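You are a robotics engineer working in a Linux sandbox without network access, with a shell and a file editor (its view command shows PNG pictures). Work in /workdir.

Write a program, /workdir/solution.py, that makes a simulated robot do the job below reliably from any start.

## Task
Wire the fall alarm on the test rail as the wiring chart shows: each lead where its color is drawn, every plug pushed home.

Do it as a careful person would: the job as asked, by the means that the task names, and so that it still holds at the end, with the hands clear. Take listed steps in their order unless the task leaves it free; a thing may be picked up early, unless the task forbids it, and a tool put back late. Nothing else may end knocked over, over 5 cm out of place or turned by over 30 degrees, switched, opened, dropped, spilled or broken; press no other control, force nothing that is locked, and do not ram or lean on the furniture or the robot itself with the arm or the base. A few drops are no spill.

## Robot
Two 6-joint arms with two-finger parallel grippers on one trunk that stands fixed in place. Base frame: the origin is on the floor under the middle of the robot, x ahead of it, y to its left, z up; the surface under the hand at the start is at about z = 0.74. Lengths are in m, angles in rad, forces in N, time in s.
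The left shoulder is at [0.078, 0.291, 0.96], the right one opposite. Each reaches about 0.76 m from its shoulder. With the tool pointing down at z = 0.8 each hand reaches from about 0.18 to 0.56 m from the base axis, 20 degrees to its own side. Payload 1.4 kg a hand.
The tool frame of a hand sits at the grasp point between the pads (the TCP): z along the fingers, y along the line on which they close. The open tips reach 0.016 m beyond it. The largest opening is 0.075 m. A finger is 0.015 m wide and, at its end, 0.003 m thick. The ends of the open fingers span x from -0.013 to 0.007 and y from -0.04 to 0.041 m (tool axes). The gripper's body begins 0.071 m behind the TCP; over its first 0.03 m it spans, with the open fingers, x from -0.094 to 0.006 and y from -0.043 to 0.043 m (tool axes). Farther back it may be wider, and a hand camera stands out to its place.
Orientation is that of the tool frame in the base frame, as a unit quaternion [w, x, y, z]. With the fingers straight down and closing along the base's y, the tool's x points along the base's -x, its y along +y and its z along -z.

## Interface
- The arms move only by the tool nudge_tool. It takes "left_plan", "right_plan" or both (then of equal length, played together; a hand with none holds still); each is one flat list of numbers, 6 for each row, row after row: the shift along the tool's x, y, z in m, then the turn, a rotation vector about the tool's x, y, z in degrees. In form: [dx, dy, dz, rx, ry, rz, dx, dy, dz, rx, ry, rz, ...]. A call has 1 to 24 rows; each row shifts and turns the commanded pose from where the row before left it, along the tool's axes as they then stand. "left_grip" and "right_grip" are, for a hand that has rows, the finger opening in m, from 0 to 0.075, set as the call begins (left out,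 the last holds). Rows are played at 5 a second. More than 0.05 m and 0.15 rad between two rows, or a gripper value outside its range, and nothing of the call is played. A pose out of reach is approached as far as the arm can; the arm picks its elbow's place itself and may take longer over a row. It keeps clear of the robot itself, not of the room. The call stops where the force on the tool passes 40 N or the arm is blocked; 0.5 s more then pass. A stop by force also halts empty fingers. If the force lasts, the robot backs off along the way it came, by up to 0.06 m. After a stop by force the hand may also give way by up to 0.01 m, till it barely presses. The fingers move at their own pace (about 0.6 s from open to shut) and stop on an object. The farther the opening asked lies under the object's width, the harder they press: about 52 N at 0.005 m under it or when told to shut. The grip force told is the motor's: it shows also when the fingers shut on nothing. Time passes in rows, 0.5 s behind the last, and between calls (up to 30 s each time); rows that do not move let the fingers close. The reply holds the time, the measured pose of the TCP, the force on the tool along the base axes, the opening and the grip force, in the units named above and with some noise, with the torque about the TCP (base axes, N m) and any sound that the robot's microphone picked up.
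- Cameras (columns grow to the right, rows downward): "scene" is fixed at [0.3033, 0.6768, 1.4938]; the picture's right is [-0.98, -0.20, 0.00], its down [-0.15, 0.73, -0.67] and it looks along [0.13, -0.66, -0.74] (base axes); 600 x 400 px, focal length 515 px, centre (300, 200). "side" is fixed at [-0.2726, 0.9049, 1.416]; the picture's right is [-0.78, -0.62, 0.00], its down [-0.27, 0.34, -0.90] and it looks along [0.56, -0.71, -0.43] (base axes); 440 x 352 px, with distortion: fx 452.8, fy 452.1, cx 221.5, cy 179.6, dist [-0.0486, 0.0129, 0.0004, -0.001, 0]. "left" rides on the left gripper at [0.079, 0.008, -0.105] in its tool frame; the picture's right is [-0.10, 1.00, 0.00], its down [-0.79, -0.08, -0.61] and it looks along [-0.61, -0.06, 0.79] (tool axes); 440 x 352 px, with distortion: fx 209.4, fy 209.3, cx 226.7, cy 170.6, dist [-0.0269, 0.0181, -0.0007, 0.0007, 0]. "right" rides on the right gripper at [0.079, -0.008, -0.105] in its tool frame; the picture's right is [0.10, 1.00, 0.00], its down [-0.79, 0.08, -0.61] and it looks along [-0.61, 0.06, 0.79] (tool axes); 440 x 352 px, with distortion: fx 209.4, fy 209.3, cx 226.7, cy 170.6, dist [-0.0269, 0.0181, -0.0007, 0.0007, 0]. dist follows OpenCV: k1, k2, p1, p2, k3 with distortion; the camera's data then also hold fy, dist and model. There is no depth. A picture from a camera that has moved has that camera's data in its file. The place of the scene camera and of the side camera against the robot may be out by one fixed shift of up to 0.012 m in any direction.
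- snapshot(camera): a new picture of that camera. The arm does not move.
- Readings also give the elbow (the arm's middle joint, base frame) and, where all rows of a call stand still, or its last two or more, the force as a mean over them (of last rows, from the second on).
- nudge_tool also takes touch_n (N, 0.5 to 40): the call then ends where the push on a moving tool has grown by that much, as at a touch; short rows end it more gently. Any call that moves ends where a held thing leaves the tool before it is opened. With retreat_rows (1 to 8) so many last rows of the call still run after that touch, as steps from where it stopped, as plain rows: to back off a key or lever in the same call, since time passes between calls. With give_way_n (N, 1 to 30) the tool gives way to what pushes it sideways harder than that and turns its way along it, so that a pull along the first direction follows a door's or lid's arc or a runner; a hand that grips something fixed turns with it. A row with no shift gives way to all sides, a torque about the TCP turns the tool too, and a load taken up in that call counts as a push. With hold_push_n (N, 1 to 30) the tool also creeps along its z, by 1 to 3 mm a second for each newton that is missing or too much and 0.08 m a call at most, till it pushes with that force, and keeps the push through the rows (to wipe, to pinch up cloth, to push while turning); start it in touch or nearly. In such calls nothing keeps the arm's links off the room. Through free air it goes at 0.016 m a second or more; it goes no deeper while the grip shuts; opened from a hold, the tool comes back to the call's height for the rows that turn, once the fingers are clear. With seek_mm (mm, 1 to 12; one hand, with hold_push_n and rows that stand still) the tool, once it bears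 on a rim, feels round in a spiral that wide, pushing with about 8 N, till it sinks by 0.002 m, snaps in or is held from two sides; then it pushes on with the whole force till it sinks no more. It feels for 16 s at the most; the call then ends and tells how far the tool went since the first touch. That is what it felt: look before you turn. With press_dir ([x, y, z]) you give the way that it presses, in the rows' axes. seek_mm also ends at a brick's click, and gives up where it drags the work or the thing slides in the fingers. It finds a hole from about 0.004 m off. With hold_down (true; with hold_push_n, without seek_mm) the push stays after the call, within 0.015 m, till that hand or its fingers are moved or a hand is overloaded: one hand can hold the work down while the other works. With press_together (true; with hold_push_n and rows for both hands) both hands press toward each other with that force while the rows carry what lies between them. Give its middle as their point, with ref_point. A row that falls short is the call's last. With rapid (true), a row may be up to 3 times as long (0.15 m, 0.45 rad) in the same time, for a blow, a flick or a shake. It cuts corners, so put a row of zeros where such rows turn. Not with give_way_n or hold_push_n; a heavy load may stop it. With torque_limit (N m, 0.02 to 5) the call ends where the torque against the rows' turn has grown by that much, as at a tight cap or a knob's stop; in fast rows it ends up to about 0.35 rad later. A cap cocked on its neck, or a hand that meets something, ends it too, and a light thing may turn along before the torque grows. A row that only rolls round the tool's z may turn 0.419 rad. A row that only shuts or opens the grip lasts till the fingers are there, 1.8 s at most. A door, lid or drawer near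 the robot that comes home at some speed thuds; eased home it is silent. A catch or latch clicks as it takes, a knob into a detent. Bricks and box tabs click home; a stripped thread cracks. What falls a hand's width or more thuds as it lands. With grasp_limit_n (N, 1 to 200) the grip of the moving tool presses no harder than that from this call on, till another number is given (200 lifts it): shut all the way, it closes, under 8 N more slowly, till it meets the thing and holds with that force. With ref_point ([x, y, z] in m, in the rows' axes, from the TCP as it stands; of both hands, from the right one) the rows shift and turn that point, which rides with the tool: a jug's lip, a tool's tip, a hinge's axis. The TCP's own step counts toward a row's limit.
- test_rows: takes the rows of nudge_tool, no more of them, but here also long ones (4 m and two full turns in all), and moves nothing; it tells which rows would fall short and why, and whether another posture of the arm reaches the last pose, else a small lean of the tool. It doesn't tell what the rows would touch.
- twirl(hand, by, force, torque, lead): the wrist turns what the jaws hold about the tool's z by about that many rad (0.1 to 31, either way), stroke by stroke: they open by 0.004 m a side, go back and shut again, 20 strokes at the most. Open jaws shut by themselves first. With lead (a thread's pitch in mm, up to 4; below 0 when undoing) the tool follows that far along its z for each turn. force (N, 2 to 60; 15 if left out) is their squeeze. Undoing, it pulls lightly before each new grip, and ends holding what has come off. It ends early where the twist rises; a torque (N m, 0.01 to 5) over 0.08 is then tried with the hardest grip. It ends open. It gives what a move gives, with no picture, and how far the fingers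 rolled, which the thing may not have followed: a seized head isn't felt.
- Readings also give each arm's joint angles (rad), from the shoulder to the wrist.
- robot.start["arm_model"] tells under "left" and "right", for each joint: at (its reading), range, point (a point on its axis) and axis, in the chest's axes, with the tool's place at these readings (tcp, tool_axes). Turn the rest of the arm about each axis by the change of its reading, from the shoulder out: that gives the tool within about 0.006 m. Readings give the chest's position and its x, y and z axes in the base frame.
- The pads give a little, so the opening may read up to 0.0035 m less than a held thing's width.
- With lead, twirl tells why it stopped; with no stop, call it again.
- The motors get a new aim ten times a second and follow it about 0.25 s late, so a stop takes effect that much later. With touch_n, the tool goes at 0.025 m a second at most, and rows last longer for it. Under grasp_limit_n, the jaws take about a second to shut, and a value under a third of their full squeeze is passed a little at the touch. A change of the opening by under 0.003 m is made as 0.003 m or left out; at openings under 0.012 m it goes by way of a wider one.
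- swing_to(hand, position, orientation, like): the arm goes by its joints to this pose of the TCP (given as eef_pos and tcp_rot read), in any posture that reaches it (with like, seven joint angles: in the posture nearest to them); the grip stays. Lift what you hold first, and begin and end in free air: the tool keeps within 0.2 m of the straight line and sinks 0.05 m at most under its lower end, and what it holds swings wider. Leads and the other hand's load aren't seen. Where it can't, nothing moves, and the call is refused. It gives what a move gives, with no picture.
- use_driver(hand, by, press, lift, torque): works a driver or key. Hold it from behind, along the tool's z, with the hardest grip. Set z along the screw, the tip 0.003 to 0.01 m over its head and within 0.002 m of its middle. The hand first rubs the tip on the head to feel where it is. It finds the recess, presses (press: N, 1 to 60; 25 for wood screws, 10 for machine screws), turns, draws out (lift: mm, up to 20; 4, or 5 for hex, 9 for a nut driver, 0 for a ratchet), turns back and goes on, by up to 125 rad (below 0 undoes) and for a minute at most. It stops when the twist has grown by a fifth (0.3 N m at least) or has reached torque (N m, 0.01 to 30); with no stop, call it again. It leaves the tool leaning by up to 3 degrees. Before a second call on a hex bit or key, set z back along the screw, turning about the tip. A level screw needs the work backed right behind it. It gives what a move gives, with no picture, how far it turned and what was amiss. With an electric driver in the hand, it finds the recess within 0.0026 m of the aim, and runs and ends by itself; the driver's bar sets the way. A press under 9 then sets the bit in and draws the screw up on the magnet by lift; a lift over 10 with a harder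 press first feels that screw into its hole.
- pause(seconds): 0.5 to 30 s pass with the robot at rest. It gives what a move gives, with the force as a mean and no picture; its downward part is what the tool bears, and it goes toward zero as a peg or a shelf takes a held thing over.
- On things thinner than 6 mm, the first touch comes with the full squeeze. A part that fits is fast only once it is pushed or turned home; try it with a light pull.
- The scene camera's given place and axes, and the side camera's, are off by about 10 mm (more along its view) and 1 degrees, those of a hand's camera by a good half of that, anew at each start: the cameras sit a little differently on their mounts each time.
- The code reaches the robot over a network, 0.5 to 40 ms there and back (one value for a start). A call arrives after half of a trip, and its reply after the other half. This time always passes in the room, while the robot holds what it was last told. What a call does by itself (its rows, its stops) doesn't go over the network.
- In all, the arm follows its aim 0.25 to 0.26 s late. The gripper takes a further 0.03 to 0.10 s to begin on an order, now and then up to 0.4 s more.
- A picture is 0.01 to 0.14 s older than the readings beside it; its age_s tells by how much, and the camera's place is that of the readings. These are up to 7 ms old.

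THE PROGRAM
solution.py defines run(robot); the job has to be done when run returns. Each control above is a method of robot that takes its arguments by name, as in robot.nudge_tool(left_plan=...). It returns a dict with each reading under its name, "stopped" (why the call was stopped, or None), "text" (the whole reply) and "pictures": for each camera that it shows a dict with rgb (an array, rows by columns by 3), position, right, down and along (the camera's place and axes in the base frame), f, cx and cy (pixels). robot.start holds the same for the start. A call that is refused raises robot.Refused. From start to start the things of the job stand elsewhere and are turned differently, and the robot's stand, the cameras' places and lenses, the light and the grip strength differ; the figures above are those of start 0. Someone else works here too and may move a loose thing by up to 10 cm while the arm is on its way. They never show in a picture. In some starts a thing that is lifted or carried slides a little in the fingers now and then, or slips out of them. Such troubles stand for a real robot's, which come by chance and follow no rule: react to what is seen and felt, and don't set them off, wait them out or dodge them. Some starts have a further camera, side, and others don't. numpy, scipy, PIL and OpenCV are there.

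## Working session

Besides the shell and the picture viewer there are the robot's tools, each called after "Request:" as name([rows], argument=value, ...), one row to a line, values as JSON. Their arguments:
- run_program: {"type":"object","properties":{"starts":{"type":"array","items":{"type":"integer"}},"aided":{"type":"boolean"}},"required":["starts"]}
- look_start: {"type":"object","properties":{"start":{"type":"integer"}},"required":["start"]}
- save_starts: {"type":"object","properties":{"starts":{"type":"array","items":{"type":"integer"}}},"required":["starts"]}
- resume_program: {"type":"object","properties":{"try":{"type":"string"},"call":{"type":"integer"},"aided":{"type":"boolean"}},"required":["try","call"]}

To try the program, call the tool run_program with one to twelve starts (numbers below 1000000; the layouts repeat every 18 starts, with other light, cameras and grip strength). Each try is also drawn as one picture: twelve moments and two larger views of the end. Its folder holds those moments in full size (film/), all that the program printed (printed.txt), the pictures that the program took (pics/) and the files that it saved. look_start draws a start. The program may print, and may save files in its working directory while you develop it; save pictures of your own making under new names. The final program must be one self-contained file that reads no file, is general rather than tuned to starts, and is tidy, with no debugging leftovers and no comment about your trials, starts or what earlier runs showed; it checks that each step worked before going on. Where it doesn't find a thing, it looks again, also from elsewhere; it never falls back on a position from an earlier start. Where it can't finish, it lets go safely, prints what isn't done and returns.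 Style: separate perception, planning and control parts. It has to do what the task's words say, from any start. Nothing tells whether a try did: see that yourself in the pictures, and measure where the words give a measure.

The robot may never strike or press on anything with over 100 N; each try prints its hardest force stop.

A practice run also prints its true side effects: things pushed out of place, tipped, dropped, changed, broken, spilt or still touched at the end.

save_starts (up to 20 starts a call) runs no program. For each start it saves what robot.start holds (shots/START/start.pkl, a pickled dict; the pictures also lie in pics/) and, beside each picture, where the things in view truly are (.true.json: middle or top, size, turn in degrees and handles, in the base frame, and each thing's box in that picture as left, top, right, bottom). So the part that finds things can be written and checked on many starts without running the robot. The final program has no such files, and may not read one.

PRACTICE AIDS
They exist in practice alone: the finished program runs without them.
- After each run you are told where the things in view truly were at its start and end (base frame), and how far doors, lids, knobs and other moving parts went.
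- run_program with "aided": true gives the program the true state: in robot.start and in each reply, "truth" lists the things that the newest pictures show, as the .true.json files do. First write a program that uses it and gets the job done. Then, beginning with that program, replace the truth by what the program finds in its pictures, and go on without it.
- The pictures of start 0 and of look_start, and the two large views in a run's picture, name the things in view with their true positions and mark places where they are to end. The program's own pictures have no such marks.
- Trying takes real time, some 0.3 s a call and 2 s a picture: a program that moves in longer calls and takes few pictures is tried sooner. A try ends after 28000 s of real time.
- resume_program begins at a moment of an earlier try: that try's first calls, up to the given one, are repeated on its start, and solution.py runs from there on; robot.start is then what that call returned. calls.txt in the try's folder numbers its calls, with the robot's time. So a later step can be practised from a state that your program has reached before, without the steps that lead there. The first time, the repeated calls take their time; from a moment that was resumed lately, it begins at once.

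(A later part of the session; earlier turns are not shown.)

Request:
run_program(starts=[105,106,86,74,79,72,73,76,77,78,80,81])

```text
start 105: the program ran to its end; ended at 1103 s after 570 calls; force stops 0; side effects: none; picture: runs/025_start105/film.png
truly, at the start (base frame, m): blue lead middle [0.414, 0.251, 0.744]; blue plug middle [0.356, 0.131, 0.747], turned 144.0 degrees; blue plug middle [0.316, 0.161, 0.747], turned 144.0 degrees; green lead middle [0.454, 0.298, 0.743]; green plug middle [0.501, 0.172, 0.747], turned -173.0 degrees; green plug middle [0.451, 0.166, 0.748], turned -173.0 degrees; yellow lead middle [0.388, -0.167, 0.748]; yellow plug middle [0.315, -0.053, 0.747], turned 10.0 degrees; yellow plug middle [0.364, -0.044, 0.747], turned 10.0 degrees; red lead middle [0.479, 0.101, 0.743]; red plug middle [0.47, -0.023, 0.747], turned 147.0 degrees; red plug middle [0.428, 0.004, 0.747], turned 147.0 degrees; black lead middle [0.384, -0.263, 0.743]; black plug middle [0.341, -0.147, 0.747], turned 8.0 degrees; black plug middle [0.39, -0.14, 0.747], turned 8.0 degrees
truly, at the end (base frame, m): blue lead middle [0.449, 0.268, 0.767]; blue plug middle [0.53, 0.39, 0.78], turned -90.0 degrees; blue plug middle [0.53, 0.181, 0.78], turned -90.0 degrees; green lead middle [0.438, 0.231, 0.759]; green plug middle [0.53, 0.135, 0.78], turned -90.0 degrees; green plug middle [0.53, 0.295, 0.78], turned -90.0 degrees; yellow lead middle [0.494, 0.039, 0.757]; yellow plug middle [0.53, -0.039, 0.78], turned -90.0 degrees; yellow plug middle [0.53, 0.089, 0.78], turned -94.0 degrees; red lead middle [0.446, -0.173, 0.764]; red plug middle [0.53, -0.255, 0.78], turned -90.0 degrees; red plug middle [0.53, -0.085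, 0.78], turned -90.0 degrees; black lead middle [0.437, -0.28, 0.766]; black plug middle [0.52, -0.38, 0.78], turned -90.0 degrees; black plug middle [0.52, -0.131, 0.78], turned -89.0 degrees
failures [('aken by the other hand', 'red'), ('no longer where it was', 'yellow'), ('s have missed the plug', 'yellow'), ('he fingers are held up', 'yellow'), ('no longer where it was', 'yellow'), (' drawn out by its lead', 'yellow'), (' taken in another grip', 'yellow'), ('s have missed the plug', 'yellow')] {} t=1103

start 106: the program ran to its end; ended at 1068 s after 566 calls; force stops 0; side effects: none; picture: runs/025_start106/film.png
truly, at the start (base frame, m): blue lead middle [0.343, 0.217, 0.743]; blue plug middle [0.316, 0.087, 0.747], turned 158.0 degrees; blue plug middle [0.27, 0.106, 0.747], turned 158.0 degrees; green lead middle [0.45, 0.276, 0.743]; green plug middle [0.458, 0.142, 0.747], turned 169.0 degrees; green plug middle [0.409, 0.151, 0.747], turned 169.0 degrees; yellow lead middle [0.344, -0.213, 0.745]; yellow plug middle [0.269, -0.105, 0.747], turned 24.0 degrees; yellow plug middle [0.314, -0.084, 0.747], turned 24.0 degrees; red lead middle [0.425, 0.073, 0.743]; red plug middle [0.425, -0.052, 0.747], turned 160.0 degrees; red plug middle [0.378, -0.035, 0.747], turned 160.0 degrees; black lead middle [0.313, -0.351, 0.743]; black plug middle [0.283, -0.232, 0.747], turned 2.0 degrees; black plug middle [0.333, -0.23, 0.747], turned 2.0 degrees
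truly, at the end (base frame, m): blue lead middle [0.399, 0.247, 0.76]; blue plug middle [0.48, 0.34, 0.78], turned -90.0 degrees; blue plug middle [0.48, 0.131, 0.78], turned -90.0 degrees; green lead middle [0.374, 0.199, 0.761]; green plug middle [0.48, 0.245, 0.78], turned -90.0 degrees; green plug middle [0.48, 0.085, 0.78], turned -90.0 degrees; yellow lead middle [0.395, -0.067, 0.765]; yellow plug middle [0.48, -0.089, 0.78], turned -90.0 degrees; yellow plug middle [0.48, 0.039, 0.78], turned -90.0 degrees; red lead middle [0.412, -0.242, 0.77]; red plug middle [0.48, -0.135, 0.78], turned -90.0 degrees; red plug middle [0.48, -0.305, 0.78], turned -90.0 degrees; black lead middle [0.388, -0.267, 0.772]; black plug middle [0.47, -0.181, 0.78], turned -90.0 degrees; black plug middle [0.47, -0.43, 0.78], turned -90.0 degrees
failures [('no longer where it was', 'black'), ('aken by the other hand', 'red'), ('he fingers are held up', 'yellow'), ('s have missed the lead', 'yellow'), ('he fingers are held up', 'yellow'), (' drawn out by its lead', 'yellow')] {7: 1, 9: 1} t=1068

start 86: the program ran to its end; ended at 774 s after 411 calls; force stops 0; side effects: none; picture: runs/025_start86/film.png
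truly, at the start (base frame, m): blue lead middle [0.314, 0.273, 0.743]; blue plug middle [0.325, 0.14, 0.747], turned 174.0 degrees; blue plug middle [0.275, 0.145, 0.747], turned 174.0 degrees; green lead middle [0.43, 0.366, 0.743]; green plug middle [0.453, 0.235, 0.747], turned 179.0 degrees; green plug middle [0.403, 0.236, 0.747], turned 179.0 degrees; yellow lead middle [0.311, -0.117, 0.743]; yellow plug middle [0.3, 0.016, 0.747], turned -6.0 degrees; yellow plug middle [0.349, 0.011, 0.747], turned -6.0 degrees; red lead middle [0.417, 0.084, 0.743]; red plug middle [0.458, -0.043, 0.747], turned -173.0 degrees; red plug middle [0.408, -0.049, 0.747], turned -173.0 degrees; black lead middle [0.414, -0.295, 0.743]; black plug middle [0.406, -0.172, 0.747], turned -8.0 degrees; black plug middle [0.456, -0.179, 0.747], turned -8.0 degrees
truly, at the end (base frame, m): blue lead middle [0.383, 0.294, 0.771]; blue plug middle [0.48, 0.181, 0.78], turned -90.0 degrees; blue plug middle [0.48, 0.39, 0.78], turned -90.0 degrees; green lead middle [0.37, 0.243, 0.758]; green plug middle [0.48, 0.295, 0.78], turned -90.0 degrees; green plug middle [0.48, 0.135, 0.78], turned -90.0 degrees; yellow lead middle [0.39, -0.023, 0.764]; yellow plug middle [0.48, -0.039, 0.78], turned -90.0 degrees; yellow plug middle [0.48, 0.089, 0.78], turned -90.0 degrees; red lead middle [0.394, -0.149, 0.769]; red plug middle [0.48, -0.085, 0.78], turned -90.0 degrees; red plug middle [0.48, -0.255, 0.78], turned -80.0 degrees; black lead middle [0.369, -0.258, 0.762]; black plug middle [0.47, -0.131, 0.78], turned -89.0 degrees; black plug middle [0.47, -0.38, 0.78], turned -90.0 degrees
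failures [('no longer where it was', 'yellow')] {} t=774

start 74: the program ran to its end; ended at 757 s after 401 calls; force stops 0; side effects: none; picture: runs/025_start74/film.png
truly, at the start (base frame, m): blue lead middle [0.312, 0.247, 0.743]; blue plug middle [0.309, 0.114, 0.747], turned 168.0 degrees; blue plug middle [0.26, 0.124, 0.747], turned 168.0 degrees; green lead middle [0.462, 0.363, 0.743]; green plug middle [0.465, 0.226, 0.747], turned 156.0 degrees; green plug middle [0.42, 0.246, 0.747], turned 156.0 degrees; yellow lead middle [0.296, -0.192, 0.743]; yellow plug middle [0.256, -0.065, 0.747], turned 7.0 degrees; yellow plug middle [0.305, -0.059, 0.747], turned 7.0 degrees; red lead middle [0.439, 0.079, 0.743]; red plug middle [0.438, -0.054, 0.747], turned 169.0 degrees; red plug middle [0.389, -0.045, 0.747], turned 169.0 degrees; black lead middle [0.378, -0.325, 0.743]; black plug middle [0.342, -0.207, 0.747], turned 5.0 degrees; black plug middle [0.392, -0.203, 0.747], turned 5.0 degrees
truly, at the end (base frame, m): blue lead middle [0.416, 0.29, 0.763]; blue plug middle [0.48, 0.39, 0.78], turned -90.0 degrees; blue plug middle [0.48, 0.181, 0.78], turned -90.0 degrees; green lead middle [0.358, 0.218, 0.76]; green plug middle [0.48, 0.295, 0.78], turned -90.0 degrees; green plug middle [0.48, 0.135, 0.78], turned -90.0 degrees; yellow lead middle [0.428, 0.077, 0.782]; yellow plug middle [0.48, -0.039, 0.78], turned -90.0 degrees; yellow plug middle [0.48, 0.089, 0.78], turned -90.0 degrees; red lead middle [0.364, -0.165, 0.768]; red plug middle [0.48, -0.255, 0.78], turned -90.0 degrees; red plug middle [0.48, -0.085, 0.78], turned -178.0 degrees; black lead middle [0.369, -0.255, 0.761]; black plug middle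 [0.47, -0.131, 0.78], turned -90.0 degrees; black plug middle [0.47, -0.38, 0.78], turned -91.0 degrees
failures [] {6: 1} t=757

start 79: the program ran to its end; ended at 1045 s after 576 calls; force stops 0; side effects: none; picture: runs/025_start79/film.png
truly, at the start (base frame, m): blue lead middle [0.266, 0.171, 0.743]; blue plug middle [0.338, 0.058, 0.747], turned -158.0 degrees; blue plug middle [0.291, 0.04, 0.747], turned -158.0 degrees; green lead middle [0.425, 0.264, 0.743]; green plug middle [0.437, 0.131, 0.747], turned 174.0 degrees; green plug middle [0.387, 0.136, 0.747], turned 174.0 degrees; yellow lead middle [0.32, -0.24, 0.743]; yellow plug middle [0.289, -0.11, 0.747], turned 2.0 degrees; yellow plug middle [0.339, -0.108, 0.747], turned 2.0 degrees; red lead middle [0.399, -0.075, 0.743]; red plug middle [0.449, -0.199, 0.747], turned -169.0 degrees; red plug middle [0.4, -0.208, 0.747], turned -169.0 degrees; black lead middle [0.445, -0.433, 0.743]; black plug middle [0.399, -0.321, 0.747], turned 14.0 degrees; black plug middle [0.447, -0.308, 0.747], turned 14.0 degrees; wiring chart middle [0.688, -0.101, 0.873], turned -96.0 degrees
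truly, at the end (base frame, m): blue lead middle [0.398, 0.214, 0.772]; blue plug middle [0.48, 0.081, 0.78], turned -90.0 degrees; blue plug middle [0.48, 0.29, 0.78], turned -90.0 degrees; green lead middle [0.392, 0.108, 0.768]; green plug middle [0.48, 0.195, 0.78], turned -90.0 degrees; green plug middle [0.48, 0.035, 0.78], turned -90.0 degrees; yellow lead middle [0.41, -0.145, 0.766]; yellow plug middle [0.48, -0.011, 0.78], turned -89.0 degrees; yellow plug middle [0.48, -0.139, 0.78], turned -90.0 degrees; red lead middle [0.404, -0.259, 0.775]; red plug middle [0.48, -0.355, 0.78], turned -90.0 degrees; red plug middle [0.48, -0.185, 0.78], turned -90.0 degrees; black lead middle [0.406, -0.349, 0.758]; black plug middle [0.47, -0.48, 0.78], turned -91.0 degrees; black plug middle [0.47, -0.231, 0.78], turned -90.0 degrees
failures [('no longer where it was', 'black'), ('e plug has slipped out', 'red'), ('e plug has slipped out', 'red'), (' right arm was stopped', 'red'), ('no longer where it was', 'yellow'), ('he fingers are held up', 'red'), (' drawn out by its lead', 'red'), ('is caught on something', 'red'), ('no longer where it was', 'red'), ('he fingers are held up', 'red'), (' right arm was stopped', 'red')] {7: 1} t=1045

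start 72: the program ran to its end; ended at 819 s after 418 calls; force stops 0; side effects: none; picture: runs/025_start72/film.png
truly, at the start (base frame, m): blue lead middle [0.247, 0.218, 0.743]; blue plug middle [0.348, 0.132, 0.747], turned -141.0 degrees; blue plug middle [0.309, 0.1, 0.747], turned -141.0 degrees; green lead middle [0.463, 0.295, 0.743]; green plug middle [0.497, 0.166, 0.747], turned -176.0 degrees; green plug middle [0.447, 0.163, 0.747], turned -176.0 degrees; yellow lead middle [0.303, -0.139, 0.743]; yellow plug middle [0.302, -0.006, 0.747], turned -10.0 degrees; yellow plug middle [0.351, -0.015, 0.747], turned -10.0 degrees; red lead middle [0.474, 0.102, 0.743]; red plug middle [0.492, -0.015, 0.747], turned 159.0 degrees; red plug middle [0.446, 0.003, 0.747], turned 159.0 degrees; black lead middle [0.483, -0.235, 0.743]; black plug middle [0.461, -0.113, 0.747], turned -1.0 degrees; black plug middle [0.511, -0.115, 0.747], turned -1.0 degrees
truly, at the end (base frame, m): blue lead middle [0.431, 0.29, 0.774]; blue plug middle [0.53, 0.181, 0.78], turned -90.0 degrees; blue plug middle [0.53, 0.39, 0.78], turned -90.0 degrees; green lead middle [0.408, 0.224, 0.758]; green plug middle [0.53, 0.295, 0.78], turned -90.0 degrees; green plug middle [0.53, 0.135, 0.78], turned -90.0 degrees; yellow lead middle [0.407, 0.005, 0.76]; yellow plug middle [0.53, 0.089, 0.78], turned -90.0 degrees; yellow plug middle [0.53, -0.039, 0.78], turned -90.0 degrees; red lead middle [0.433, -0.145, 0.776]; red plug middle [0.53, -0.255, 0.78], turned -90.0 degrees; red plug middle [0.53, -0.085, 0.78], turned 90.0 degrees; black lead middle [0.44, -0.255, 0.767]; black plug middle [0.519, -0.38, 0.781], turned -90.0 degrees; black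 plug middle [0.52, -0.131, 0.78], turned -89.0 degrees
failures [('aken by the other hand', 'red'), ('no longer where it was', 'red'), ('no longer where it was', 'yellow')] {} t=819

start 73: the program ran to its end; ended at 911 s after 488 calls; force stops 1, the hardest at 40 N; side effects: none; picture: runs/025_start73/film.png
truly, at the start (base frame, m): blue lead middle [0.38, 0.123, 0.743]; blue plug middle [0.409, -0.007, 0.747], turned -178.0 degrees; blue plug middle [0.359, -0.008, 0.747], turned -178.0 degrees; green lead middle [0.487, 0.255, 0.743]; green plug middle [0.505, 0.123, 0.747], turned 177.0 degrees; green plug middle [0.456, 0.125, 0.747], turned 177.0 degrees; yellow lead middle [0.298, -0.211, 0.743]; yellow plug middle [0.356, -0.092, 0.747], turned -37.0 degrees; yellow plug middle [0.396, -0.122, 0.747], turned -37.0 degrees; red lead middle [0.493, -0.009, 0.743]; red plug middle [0.509, -0.141, 0.747], turned 176.0 degrees; red plug middle [0.459, -0.138, 0.747], turned 176.0 degrees; black lead middle [0.475, -0.34, 0.743]; black plug middle [0.444, -0.22, 0.747], turned 3.0 degrees; black plug middle [0.494, -0.218, 0.747], turned 3.0 degrees
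truly, at the end (base frame, m): blue lead middle [0.42, 0.227, 0.769]; blue plug middle [0.53, 0.131, 0.78], turned -90.0 degrees; blue plug middle [0.53, 0.34, 0.78], turned -90.0 degrees; green lead middle [0.423, 0.172, 0.761]; green plug middle [0.53, 0.085, 0.78], turned -90.0 degrees; green plug middle [0.53, 0.245, 0.78], turned -90.0 degrees; yellow lead middle [0.412, -0.055, 0.759]; yellow plug middle [0.53, 0.039, 0.78], turned -89.0 degrees; yellow plug middle [0.53, -0.089, 0.78], turned -90.0 degrees; red lead middle [0.414, -0.195, 0.759]; red plug middle [0.53, -0.135, 0.78], turned -90.0 degrees; red plug middle [0.53, -0.305, 0.78], turned -90.0 degrees; black lead middle [0.423, -0.308, 0.758]; black plug middle [0.52, -0.181, 0.78], turned -90.0 degrees; black plug middle [0.52, -0.429, 0.78], turned -91.0 degrees
failures [('close flat on the plug', 'red')] {} t=911

start 76: the program ran to its end; ended at 825 s after 435 calls; force stops 1, the hardest at 40 N; side effects: none; picture: runs/025_start76/film.png
truly, at the start (base frame, m): blue lead middle [0.426, 0.179, 0.744]; blue plug middle [0.468, 0.05, 0.747], turned 168.0 degrees; blue plug middle [0.419, 0.06, 0.747], turned 168.0 degrees; green lead middle [0.425, 0.336, 0.743]; green plug middle [0.494, 0.223, 0.747], turned -160.0 degrees; green plug middle [0.447, 0.205, 0.747], turned -160.0 degrees; yellow lead middle [0.404, -0.227, 0.743]; yellow plug middle [0.357, -0.101, 0.747], turned 9.0 degrees; yellow plug middle [0.406, -0.094, 0.747], turned 10.0 degrees; red lead middle [0.481, 0.05, 0.743]; red plug middle [0.509, -0.082, 0.747], turned 174.0 degrees; red plug middle [0.459, -0.077, 0.747], turned 174.0 degrees; black lead middle [0.401, -0.285, 0.745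]; black plug middle [0.455, -0.171, 0.747], turned -40.0 degrees; black plug middle [0.497, -0.208, 0.747], turned -36.0 degrees
truly, at the end (base frame, m): blue lead middle [0.418, 0.265, 0.761]; blue plug middle [0.53, 0.39, 0.78], turned -90.0 degrees; blue plug middle [0.53, 0.181, 0.78], turned -90.0 degrees; green lead middle [0.408, 0.228, 0.759]; green plug middle [0.53, 0.295, 0.78], turned -90.0 degrees; green plug middle [0.53, 0.135, 0.78], turned -90.0 degrees; yellow lead middle [0.41, 0.008, 0.755]; yellow plug middle [0.53, 0.089, 0.78], turned -90.0 degrees; yellow plug middle [0.53, -0.039, 0.78], turned -90.0 degrees; red lead middle [0.431, -0.157, 0.77]; red plug middle [0.53, -0.085, 0.78], turned -90.0 degrees; red plug middle [0.53, -0.255, 0.78], turned -90.0 degrees; black lead middle [0.42, -0.256, 0.759]; black plug middle [0.52, -0.131, 0.78], turned -90.0 degrees; black plug middle [0.52, -0.38, 0.78], turned -91.0 degrees
failures [('he fingers are held up', 'blue'), (' drawn out by its lead', 'blue'), ('no longer where it was', 'red'), ('e right arm is blocked', 'yellow')] {7: 1} t=825

start 77: the program ran to its end; ended at 1079 s after 580 calls; force stops 0; side effects: none; picture: runs/025_start77/film.png
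truly, at the start (base frame, m): blue lead middle [0.344, 0.25, 0.743]; blue plug middle [0.37, 0.118, 0.747], turned 176.0 degrees; blue plug middle [0.32, 0.121, 0.747], turned 176.0 degrees; green lead middle [0.427, 0.416, 0.743]; green plug middle [0.439, 0.284, 0.747], turned 174.0 degrees; green plug middle [0.39, 0.289, 0.747], turned 174.0 degrees; yellow lead middle [0.258, -0.114, 0.743]; yellow plug middle [0.267, 0.018, 0.747], turned -15.0 degrees; yellow plug middle [0.316, 0.005, 0.747], turned -15.0 degrees; red lead middle [0.424, 0.205, 0.743]; red plug middle [0.459, 0.081, 0.747], turned -177.0 degrees; red plug middle [0.409, 0.078, 0.747], turned -177.0 degrees; black lead middle [0.431, -0.298, 0.743]; black plug middle [0.389, -0.183, 0.747], turned 8.0 degrees; black plug middle [0.438, -0.175, 0.747], turned 8.0 degrees; wiring chart middle [0.7, 0.168, 0.873], turned -98.0 degrees
truly, at the end (base frame, m): blue lead middle [0.371, 0.319, 0.765]; blue plug middle [0.48, 0.44, 0.78], turned -89.0 degrees; blue plug middle [0.48, 0.231, 0.78], turned -90.0 degrees; green lead middle [0.381, 0.298, 0.759]; green plug middle [0.48, 0.185, 0.78], turned -90.0 degrees; green plug middle [0.48, 0.345, 0.78], turned -90.0 degrees; yellow lead middle [0.364, 0.042, 0.758]; yellow plug middle [0.48, 0.139, 0.78], turned -90.0 degrees; yellow plug middle [0.48, 0.011, 0.78], turned -90.0 degrees; red lead middle [0.361, -0.108, 0.759]; red plug middle [0.48, -0.035, 0.78], turned -90.0 degrees; red plug middle [0.48, -0.205, 0.78], turned -90.0 degrees; black lead middle [0.371, -0.204, 0.762]; black plug middle [0.469, -0.081, 0.78], turned -89.0 degrees; black plug middle [0.47, -0.33, 0.78], turned -91.0 degrees
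failures [('no longer where it was', 'black'), ('aken by the other hand', 'red'), ('he fingers are held up', 'red'), (' drawn out by its lead', 'red'), ('y right in the fingers', 'red'), ('s have missed the plug', 'green'), ('no longer where it was', 'yellow'), ('aken by the other hand', 'yellow'), ('s have missed the plug', 'yellow')] {} t=1079

start 78: the program ran to its end; ended at 3007 s after 1493 calls; force stops 6, the hardest at 45 N; side effects: none; picture: runs/025_start78/film.png
truly, at the start (base frame, m): blue lead middle [0.349, 0.142, 0.743]; blue plug middle [0.338, 0.007, 0.747], turned 150.0 degrees; blue plug middle [0.295, 0.032, 0.747], turned 150.0 degrees; green lead middle [0.396, 0.259, 0.743]; green plug middle [0.45, 0.137, 0.747], turned -167.0 degrees; green plug middle [0.401, 0.126, 0.747], turned -167.0 degrees; yellow lead middle [0.261, -0.3, 0.743]; yellow plug middle [0.305, -0.174, 0.747], turned -30.0 degrees; yellow plug middle [0.348, -0.199, 0.747], turned -30.0 degrees; red lead middle [0.422, -0.064, 0.743]; red plug middle [0.445, -0.195, 0.747], turned 180.0 degrees; red plug middle [0.395, -0.195, 0.747], turned 180.0 degrees; black lead middle [0.457, -0.425, 0.743]; black plug middle [0.422, -0.314, 0.747], turned 19.0 degrees; black plug middle [0.47, -0.298, 0.747], turned 19.0 degrees
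truly, at the end (base frame, m): blue lead middle [0.365, 0.169, 0.761]; blue plug middle [0.48, 0.29, 0.78], turned -90.0 degrees; blue plug middle [0.48, 0.081, 0.78], turned -90.0 degrees; green lead middle [0.361, 0.133, 0.758]; green plug middle [0.48, 0.195, 0.78], turned -90.0 degrees; green plug middle [0.48, 0.035, 0.78], turned -90.0 degrees; yellow lead middle [0.455, -0.07, 0.783]; yellow plug middle [0.48, -0.139, 0.78], turned -90.0 degrees; yellow plug middle [0.477, -0.011, 0.78], turned -146.0 degrees; red lead middle [0.435, -0.203, 0.763]; red plug middle [0.48, -0.185, 0.78], turned -90.0 degrees; red plug middle [0.48, -0.355, 0.78], turned -90.0 degrees; black lead middle [0.412, -0.347, 0.769]; black plug middle [0.47, -0.231, 0.78], turned -90.0 degrees; black plug middle [0.47, -0.48, 0.78], turned -90.0 degrees
Not done: the plug in socket 5 is not home
failures [('he fingers are held up', 'blue'), (' drawn out by its lead', 'blue'), ('he fingers are held up', 'blue'), (' drawn out by its lead', 'blue'), ('no longer where it was', 'black'), ('no longer where it was', 'black'), ('no longer where it was', 'yellow'), ('is caught on something', 'yellow'), ('no longer where it was', 'yellow'), ('ot lie as it seemed to', 'yellow'), (' drawn out by its lead', 'yellow'), ('ot lie as it seemed to', 'yellow'), ('s have missed the lead', 'yellow'), ('ot lie as it seemed to', 'yellow'), ('s have missed the lead', 'yellow'), (' taken in another grip', 'yellow'), (' drawn out by its lead', 'yellow'), ('ot lie as it seemed to', 'yellow'), (' drawn out by its lead', 'yellow'), (' taken in another grip', 'yellow'), ('s have missed the lead', 'yellow'), ('s have missed the plug', 'yellow'), (' drawn out by its lead', 'yellow'), ('no longer where it was', 'yellow'),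 ('no longer where it was', 'yellow'), (' drawn out by its lead', 'yellow'), ('no longer where it was', 'yellow'), (' drawn out by its lead', 'yellow'), (' taken in another grip', 'yellow'), ('he fingers are held up', 'yellow'), ('s have missed the lead', 'yellow'), ('in the way of the plug', 'yellow'), ('in the way of the plug', 'yellow'), ('in the way of the plug', 'yellow'), ('in the way of the plug', 'yellow')] {4: 6, 7: 1, 9: 1, 2: 1, 3: 1} t=3007

start 80: the program ran to its end; ended at 1281 s after 678 calls; force stops 1, the hardest at 40 N; side effects: none; picture: runs/025_start80/film.png
truly, at the start (base frame, m): blue lead middle [0.428, 0.249, 0.744]; blue plug middle [0.388, 0.122, 0.747], turned 153.0 degrees; blue plug middle [0.344, 0.146, 0.747], turned 152.0 degrees; green lead middle [0.483, 0.301, 0.743]; green plug middle [0.499, 0.169, 0.747], turned 176.0 degrees; green plug middle [0.458, 0.171, 0.748], turned -180.0 degrees; yellow lead middle [0.382, -0.152, 0.743]; yellow plug middle [0.343, -0.025, 0.747], turned 6.0 degrees; yellow plug middle [0.393, -0.02, 0.747], turned 6.0 degrees; red lead middle [0.484, 0.036, 0.743]; red plug middle [0.508, -0.095, 0.747], turned 180.0 degrees; red plug middle [0.458, -0.095, 0.747], turned 180.0 degrees; black lead middle [0.429, -0.315, 0.743]; black plug middle [0.457, -0.195, 0.747], turned -25.0 degrees; black plug middle [0.503, -0.216, 0.747], turned -25.0 degrees
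truly, at the end (base frame, m): blue lead middle [0.476, 0.296, 0.767]; blue plug middle [0.53, 0.39, 0.78], turned -90.0 degrees; blue plug middle [0.53, 0.181, 0.78], turned -90.0 degrees; green lead middle [0.453, 0.207, 0.768]; green plug middle [0.53, 0.135, 0.78], turned 90.0 degrees; green plug middle [0.53, 0.295, 0.78], turned 90.0 degrees; yellow lead middle [0.448, 0.075, 0.769]; yellow plug middle [0.53, -0.039, 0.78], turned -90.0 degrees; yellow plug middle [0.53, 0.089, 0.78], turned -90.0 degrees; red lead middle [0.407, -0.165, 0.76]; red plug middle [0.53, -0.085, 0.78], turned -90.0 degrees; red plug middle [0.53, -0.255, 0.78], turned -91.0 degrees; black lead middle [0.419, -0.255, 0.761]; black plug middle [0.52, -0.131, 0.78], turned -90.0 degrees; black plug middle [0.519, -0.38, 0.78], turned -91.0 degrees
failures [('s have missed the plug', 'green'), ('he fingers are held up', 'yellow'), (' drawn out by its lead', 'yellow'), ('he fingers are held up', 'yellow'), (' drawn out by its lead', 'yellow'), ('no longer where it was', 'green'), ('he fingers are held up', 'blue'), (' drawn out by its lead', 'blue'), ('s have missed the plug', 'blue'), ('he fingers are held up', 'blue'), (' drawn out by its lead', 'blue')] {8: 1, 6: 1} t=1281

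start 81: the program ran to its end; ended at 630 s after 337 calls; force stops 0; side effects: none; picture: runs/025_start81/film.png
truly, at the start (base frame, m): blue lead middle [0.273, 0.148, 0.743]; blue plug middle [0.35, 0.039, 0.747], turned -155.0 degrees; blue plug middle [0.305, 0.018, 0.747], turned -155.0 degrees; green lead middle [0.449, 0.275, 0.743]; green plug middle [0.499, 0.151, 0.747], turned -169.0 degrees; green plug middle [0.45, 0.141, 0.747], turned -169.0 degrees; yellow lead middle [0.329, -0.211, 0.743]; yellow plug middle [0.302, -0.081, 0.747], turned 1.0 degrees; yellow plug middle [0.352, -0.08, 0.747], turned 1.0 degrees; red lead middle [0.399, 0.071, 0.743]; red plug middle [0.483, -0.033, 0.747], turned -152.0 degrees; red plug middle [0.439, -0.056, 0.747], turned -152.0 degrees; black lead middle [0.449, -0.384, 0.743]; black plug middle [0.438, -0.261, 0.747], turned -6.0 degrees; black plug middle [0.487, -0.266, 0.747], turned -6.0 degrees
truly, at the end (base frame, m): blue lead middle [0.428, 0.239, 0.774]; blue plug middle [0.53, 0.131, 0.78], turned -90.0 degrees; blue plug middle [0.53, 0.34, 0.78], turned -90.0 degrees; green lead middle [0.406, 0.168, 0.759]; green plug middle [0.53, 0.245, 0.78], turned -90.0 degrees; green plug middle [0.53, 0.085, 0.78], turned -90.0 degrees; yellow lead middle [0.435, -0.082, 0.763]; yellow plug middle [0.53, 0.039, 0.78], turned -90.0 degrees; yellow plug middle [0.53, -0.089, 0.78], turned -90.0 degrees; red lead middle [0.432, -0.205, 0.764]; red plug middle [0.53, -0.135, 0.78], turned -90.0 degrees; red plug middle [0.53, -0.305, 0.78], turned 90.0 degrees; black lead middle [0.419, -0.305, 0.759]; black plug middle [0.52, -0.181, 0.78], turned -89.0 degrees; black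 plug middle [0.52, -0.429, 0.78], turned -91.0 degrees
failures [('no longer where it was', 'red')] {} t=630
```

```bash
cd /workdir && grep -n "JOIN\|FAILURE\|TUG\|STALL\|PRESS\|left \|REGRIP\|miss\b\|SEEK" runs/025_start78/log.txt | cut -c1-150 | sed -n 30,175p
```

```text
103:108    look left 5 [ 0.6 -1.1 -0.3 -0.1  0.4  0.6]
107:110    look left 5 [-0.8 -0.   0.7 -0.2 -0.1 -0. ]
109:112    look left 4 [ 0.3  0.6 -0.1  0.1 -0.1 -0.1]
113:115    look left 4 [ 0.9 -0.5 -0.5  0.1  0.1 -0.1]
116:117    look left 11 [ 0.6  0.8  0.9 -0.2 -0.1  0.1]
119:119    look left 5 [ 0.2 -1.2 -0.3  0.3  0.   0.2]
123:122    look left 5 [ 0.2 -0.1 -0.1 -0.   0.   0. ]
134:131   left 3 snapped
135:134    look left 6 [ 0.1  1.6  1.1 -0.2  0.  -0.2]
139:134 JOIN blue 2 [-141.2   91.8  -32. ] -120 t=256
140:136    look left 9 [-0.8 -0.1 -0.6 -0.3  0.  -0.4]
144:139    look left 0 [-0.1 -0.7 -0.4  0.4 -0.   0.3]
148:141    look left 0 [-0. -0. -0.  0. -0.  0.]
152:145    look left 0 [-0. -0. -0.  0. -0.  0.]
155:149    look left 0 [-0. -0. -0.  0. -0.  0.]
156:149 FAILURE the fingers are held up
158:149 JOIN blue 2 [-184.8  117.   -32. ] -120 t=281
159:152    look left 13 [-0.3  0.6  1.6 -0.2  0.4 -0.2]
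163:155    look left 0 [ 0.5 -0.5 -1.5  0.2 -0.4  0.1]
167:157    look left 0 [ 0. -0. -0.  0. -0.  0.]
170:160    look left 0 [ 0. -0. -0.  0. -0.  0.]
174:164    look left 0 [ 0. -0. -0.  0. -0.  0.]
177:167    look left 6 [ 0.6  0.5  1.  -0.1  0.2  0.2]
180:169    look left 6 [-0.7 -1.4 -0.9  0.2 -0.2  0.1]
184:172    look left 6 [ 0.2 -0.  -0.3  0.  -0.  -0. ]
192:178   left 2 snapped
193:181    look left 4 [ 0.7  1.5  0.7 -0.3  0.1 -0.3]
197:181 JOIN blue 0 [-144.2   93.3  -32. ] -118 t=345
198:183    look left 9 [-1.2  0.2  0.3 -0.2 -0.  -0.2]
202:183 TUG blue (('left', 0, 0.0, 180, 0.0), array([353.6, 113.8]), array([339.7, 192.5]))
204:192    look left 0 [ 0.6 -0.5 -0.6  0.3 -0.   0.2]
205:194    look left 11 [-0.1  0.3  1.1 -0.1  0.3 -0.3]
206:194 FAILURE the plug had to be drawn out by its lead
208:194 JOIN blue 0 [-101.5  149.1  -32. ] -103 t=373
209:196    look left 13 [ 0.8 -1.2 -1.5  0.1 -0.3  0.2]
213:199    look left 0 [-0.6  0.8  0.4  0.1 -0.   0. ]
217:201    look left 0 [-0.  0.  0.  0. -0.  0.]
220:204    look left 0 [-0.  0.  0.  0. -0.  0.]
223:208    look left 0 [-0.  0.  0.  0. -0.  0.]
224:208 FAILURE the fingers are held up
226:208 JOIN blue 0 [-92.4 153.9 -32. ] 71 t=395
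227:211    look left 10 [ 0.   0.4  1.  -0.1  0.1 -0.2]
231:211 TUG blue (('left', 0, 0.0, 180, 0.0), array([389.9, 128.3]), array([349.9, 197.6]))
233:220    look left 0 [-0.  -0.4 -0.9  0.1 -0.1  0.2]
234:222    look left 9 [-0.1  0.2  0.5 -0.   0.  -0.2]
235:222 FAILURE the plug had to be drawn out by its lead
237:222 JOIN blue 0 [-74.7 204.7 -32. ] -49 t=426
238:224    look left 10 [ 0.3 -0.6 -1.6  0.  -0.   0.2]
242:226    look left 0 [-0.1  0.4  1.   0.  -0.   0. ]
246:228    look left 0 [-0.  0.  0.  0. -0.  0.]
248:230    look left 0 [-0.  0.  0.  0. -0.  0.]
252:233    look left 0 [-0.  0.  0.  0. -0.  0.]
255:235    look left 3 [ 0.1 -1.  -0.8  0.3 -0.  -0. ]
258:237    look left 3 [-0.5  0.1 -0.5 -0.2 -0.1 -0.1]
262:240    look left 3 [-0.1 -0.1 -0.2  0.1 -0.   0. ]
273:249   left 0 snapped
274:252    look left 0 [ 0.5  0.6  0.7 -0.1  0.1  0.1]
278:252 JOIN black 9 [ -13.  -224.9  -32. ] 110 t=479
296:266   REGRIP
325:294   left 9 snapped
330:297 JOIN black 7 [ -59.2 -239.6  -32. ] 109 t=566
332:299 FAILURE the plug is no longer where it was
334:299 JOIN black 7 [-83.3 670.3 -32. ] 96 t=569
335:302    look left 0 [ 0.2  0.3  0.4 -0.1  0.1  0. ]
336:302 FAILURE the plug is no longer where it was
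338:302 JOIN black 7 [ -73.8 -149.   -32. ] 63 t=576
372:328   left 7 snapped
377:331 JOIN red 6 [ -36.  -108.6  -32. ] -87 t=628
395:343   REGRIP
421:370    miss
438:384   left 6 snapped
443:387 JOIN red 8 [-53.1 -71.9 -32. ] 22 t=733
476:411   left 8 snapped
481:414 JOIN yellow 5 [-141.9 -133.2  -32. ] 57 t=782
483:416 FAILURE the plug is no longer where it was
485:416 JOIN yellow 5 [-122.3 -173.4  -32. ] 52 t=785
504:429   REGRIP
519:445   REGRIP
546:472    miss
555:482 FAILURE the lead is caught on something
557:482 JOIN yellow 5 [ -50.  -206.4  -32. ] 0 t=905
559:484 FAILURE the plug is no longer where it was
561:484 JOIN yellow 5 [-100.7 -200.7  -32. ] -61 t=909
596:512    miss
613:528    miss
629:541   left 5 snapped
634:544 JOIN yellow 4 [-33.3 -76.3 -32. ] -62 t=1021
642:549 FAILURE the plug does not lie as it seemed to
644:549 JOIN yellow 4 [-36.7 -75.1 -32. ] 125 t=1033
649:552 TUG yellow (('right', 0, 0.0, 180, 0.0), array([ 375.8, -112. ]), array([300.6, -84.6]))
653:563 FAILURE the plug had to be drawn out by its lead
655:563 JOIN yellow 4 [-61.3 -60.2 -32. ] 165 t=1060
663:567 FAILURE the plug does not lie as it seemed to
667:569 JOIN yellow 4 [-60.  -61.6 -32. ] 125 t=1072
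672:571 TUG yellow (('right', 20, 0.0, 0, 0.0), array([324.7, -56. ]), array([249.6, -28.6]))
676:581 FAILURE the fingers have missed the lead
678:581 JOIN yellow 4 [-58.8 -64.4 -32. ] -41 t=1095
679:586    look left 9 [ 1.5  0.1  0.3 -0.   0.2  0.1]
686:590 FAILURE the plug does not lie as it seemed to
688:590 JOIN yellow 4 [-58.  -61.8 -32. ] 121 t=1121
693:593 TUG yellow (('right', 0, 0.0, 0, 0.0), array([335.2, -73. ]), array([260.1, -45.6]))
697:602 FAILURE the fingers have missed the lead
699:602 JOIN yellow 4 [-56.9 -65.1 -32. ] -39 t=1145
723:623 FAILURE the plug has to be taken in another grip
733:631 JOIN yellow 4 [-60.5 -50.9 -32. ] -57 t=1198
734:635    look left 11 [ 0.2  0.2 -0.1 -0.1 -0.2  0. ]
738:635 TUG yellow (('right', 0, 0.0, 0, 0.0), array([354.6, -28.4]), array([293.3,  23. ]))
742:648 FAILURE the plug had to be drawn out by its lead
744:648 JOIN yellow 4 [-55.2 -59.8 -32. ] -40 t=1240
752:652 FAILURE the plug does not lie as it seemed to
754:652 JOIN yellow 4 [-53.8 -59.5 -32. ] -42 t=1247
759:654 TUG yellow (('right', 20, 0.0, 0, 0.0), array([312.7, -72. ]), array([251.4, -20.6]))
763:667 FAILURE the plug had to be drawn out by its lead
765:667 JOIN yellow 4 [-68.5 -46.3 -32. ] -31 t=1281
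788:687 FAILURE the plug has to be taken in another grip
790:687 JOIN yellow 4 [-66.6 -51.1 -32. ] -3 t=1320
791:690    look left 10 [ 0.2 -0.3  0.1  0.1 -0.   0.1]
795:690 TUG yellow (('left', 20, 0.0, 0, 0.0), array([ 305.5, -134.2]), array([244.3, -82.8]))
798:700    look left 0 [-1.2 -0.  -0.1  0.   0.  -0.2]
799:700 FAILURE the fingers have missed the lead
801:700 JOIN yellow 4 [-72.8 -51.1 -32. ] 142 t=1351
802:703    look left 12 [ 1.3  0.3  1.5 -0.2  0.4  0.2]
818:716 FAILURE the fingers have missed the plug
830:729    look left 10 [-0.5  0.1 -2.   0.3 -0.2 -0.1]
832:731    look left 16 [ 0.7 -1.2  0.5 -0.   0.1  0.2]
834:733    look left 3 [-1.1  0.6  0.4 -0.1 -0.2 -0.2]
836:735    look left 3 [-0.2 -0.1 -0.2  0.3 -0.  -0.1]
838:737    look left 11 [ 0.2  0.2  0.1 -0.1  0.1 -0.1]
840:737 JOIN yellow 4 [-61.9 -56.  -32. ] -35 t=1420
845:740 TUG yellow (('right', 20, 0.0, 180, 0.0), array([ 386.5, -104.4]), array([311.4, -77.1]))
849:751 FAILURE the plug had to be drawn out by its lead
853:753 JOIN yellow 4 [-69.  -43.1 -32. ] -12 t=1451
854:757    look left 10 [ 0.8 -0.2 -0.3 -0.   0.   0.4]
855:757 FAILURE the plug is no longer where it was
857:759    look left 10 [-0.2  0.4 -0.3  0.   0.1 -0.1]
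859:759 JOIN yellow 4 [-73.  -45.3 -32. ] 4 t=1465
860:761    look left 10 [ 0.2 -0.8  0.1  0.  -0.2  0.2]
861:761 FAILURE the plug is no longer where it was
863:763    look left 11 [ 0.   0.6  0.  -0.   0.2 -0.1]
865:763 JOIN yellow 4 [-72.9 -45.2 -32. ] 3 t=1472
870:766 TUG yellow (('right', 0, 0.0, 0, 0.0), array([358.4, -94.9]), array([283.2, -67.6]))
874:779 FAILURE the plug had to be drawn out by its lead
876:779 JOIN yellow 4 [-90.4 -40.7 -32. ] -28 t=1509
878:781 FAILURE the plug is no longer where it was
882:783 JOIN yellow 4 [-74.8 -43.8 -32. ] -12 t=1514
887:785 TUG yellow (('right', 0, 0.0, 0, 0.0), array([353.5, -94.8]), array([278.3, -67.4]))
```

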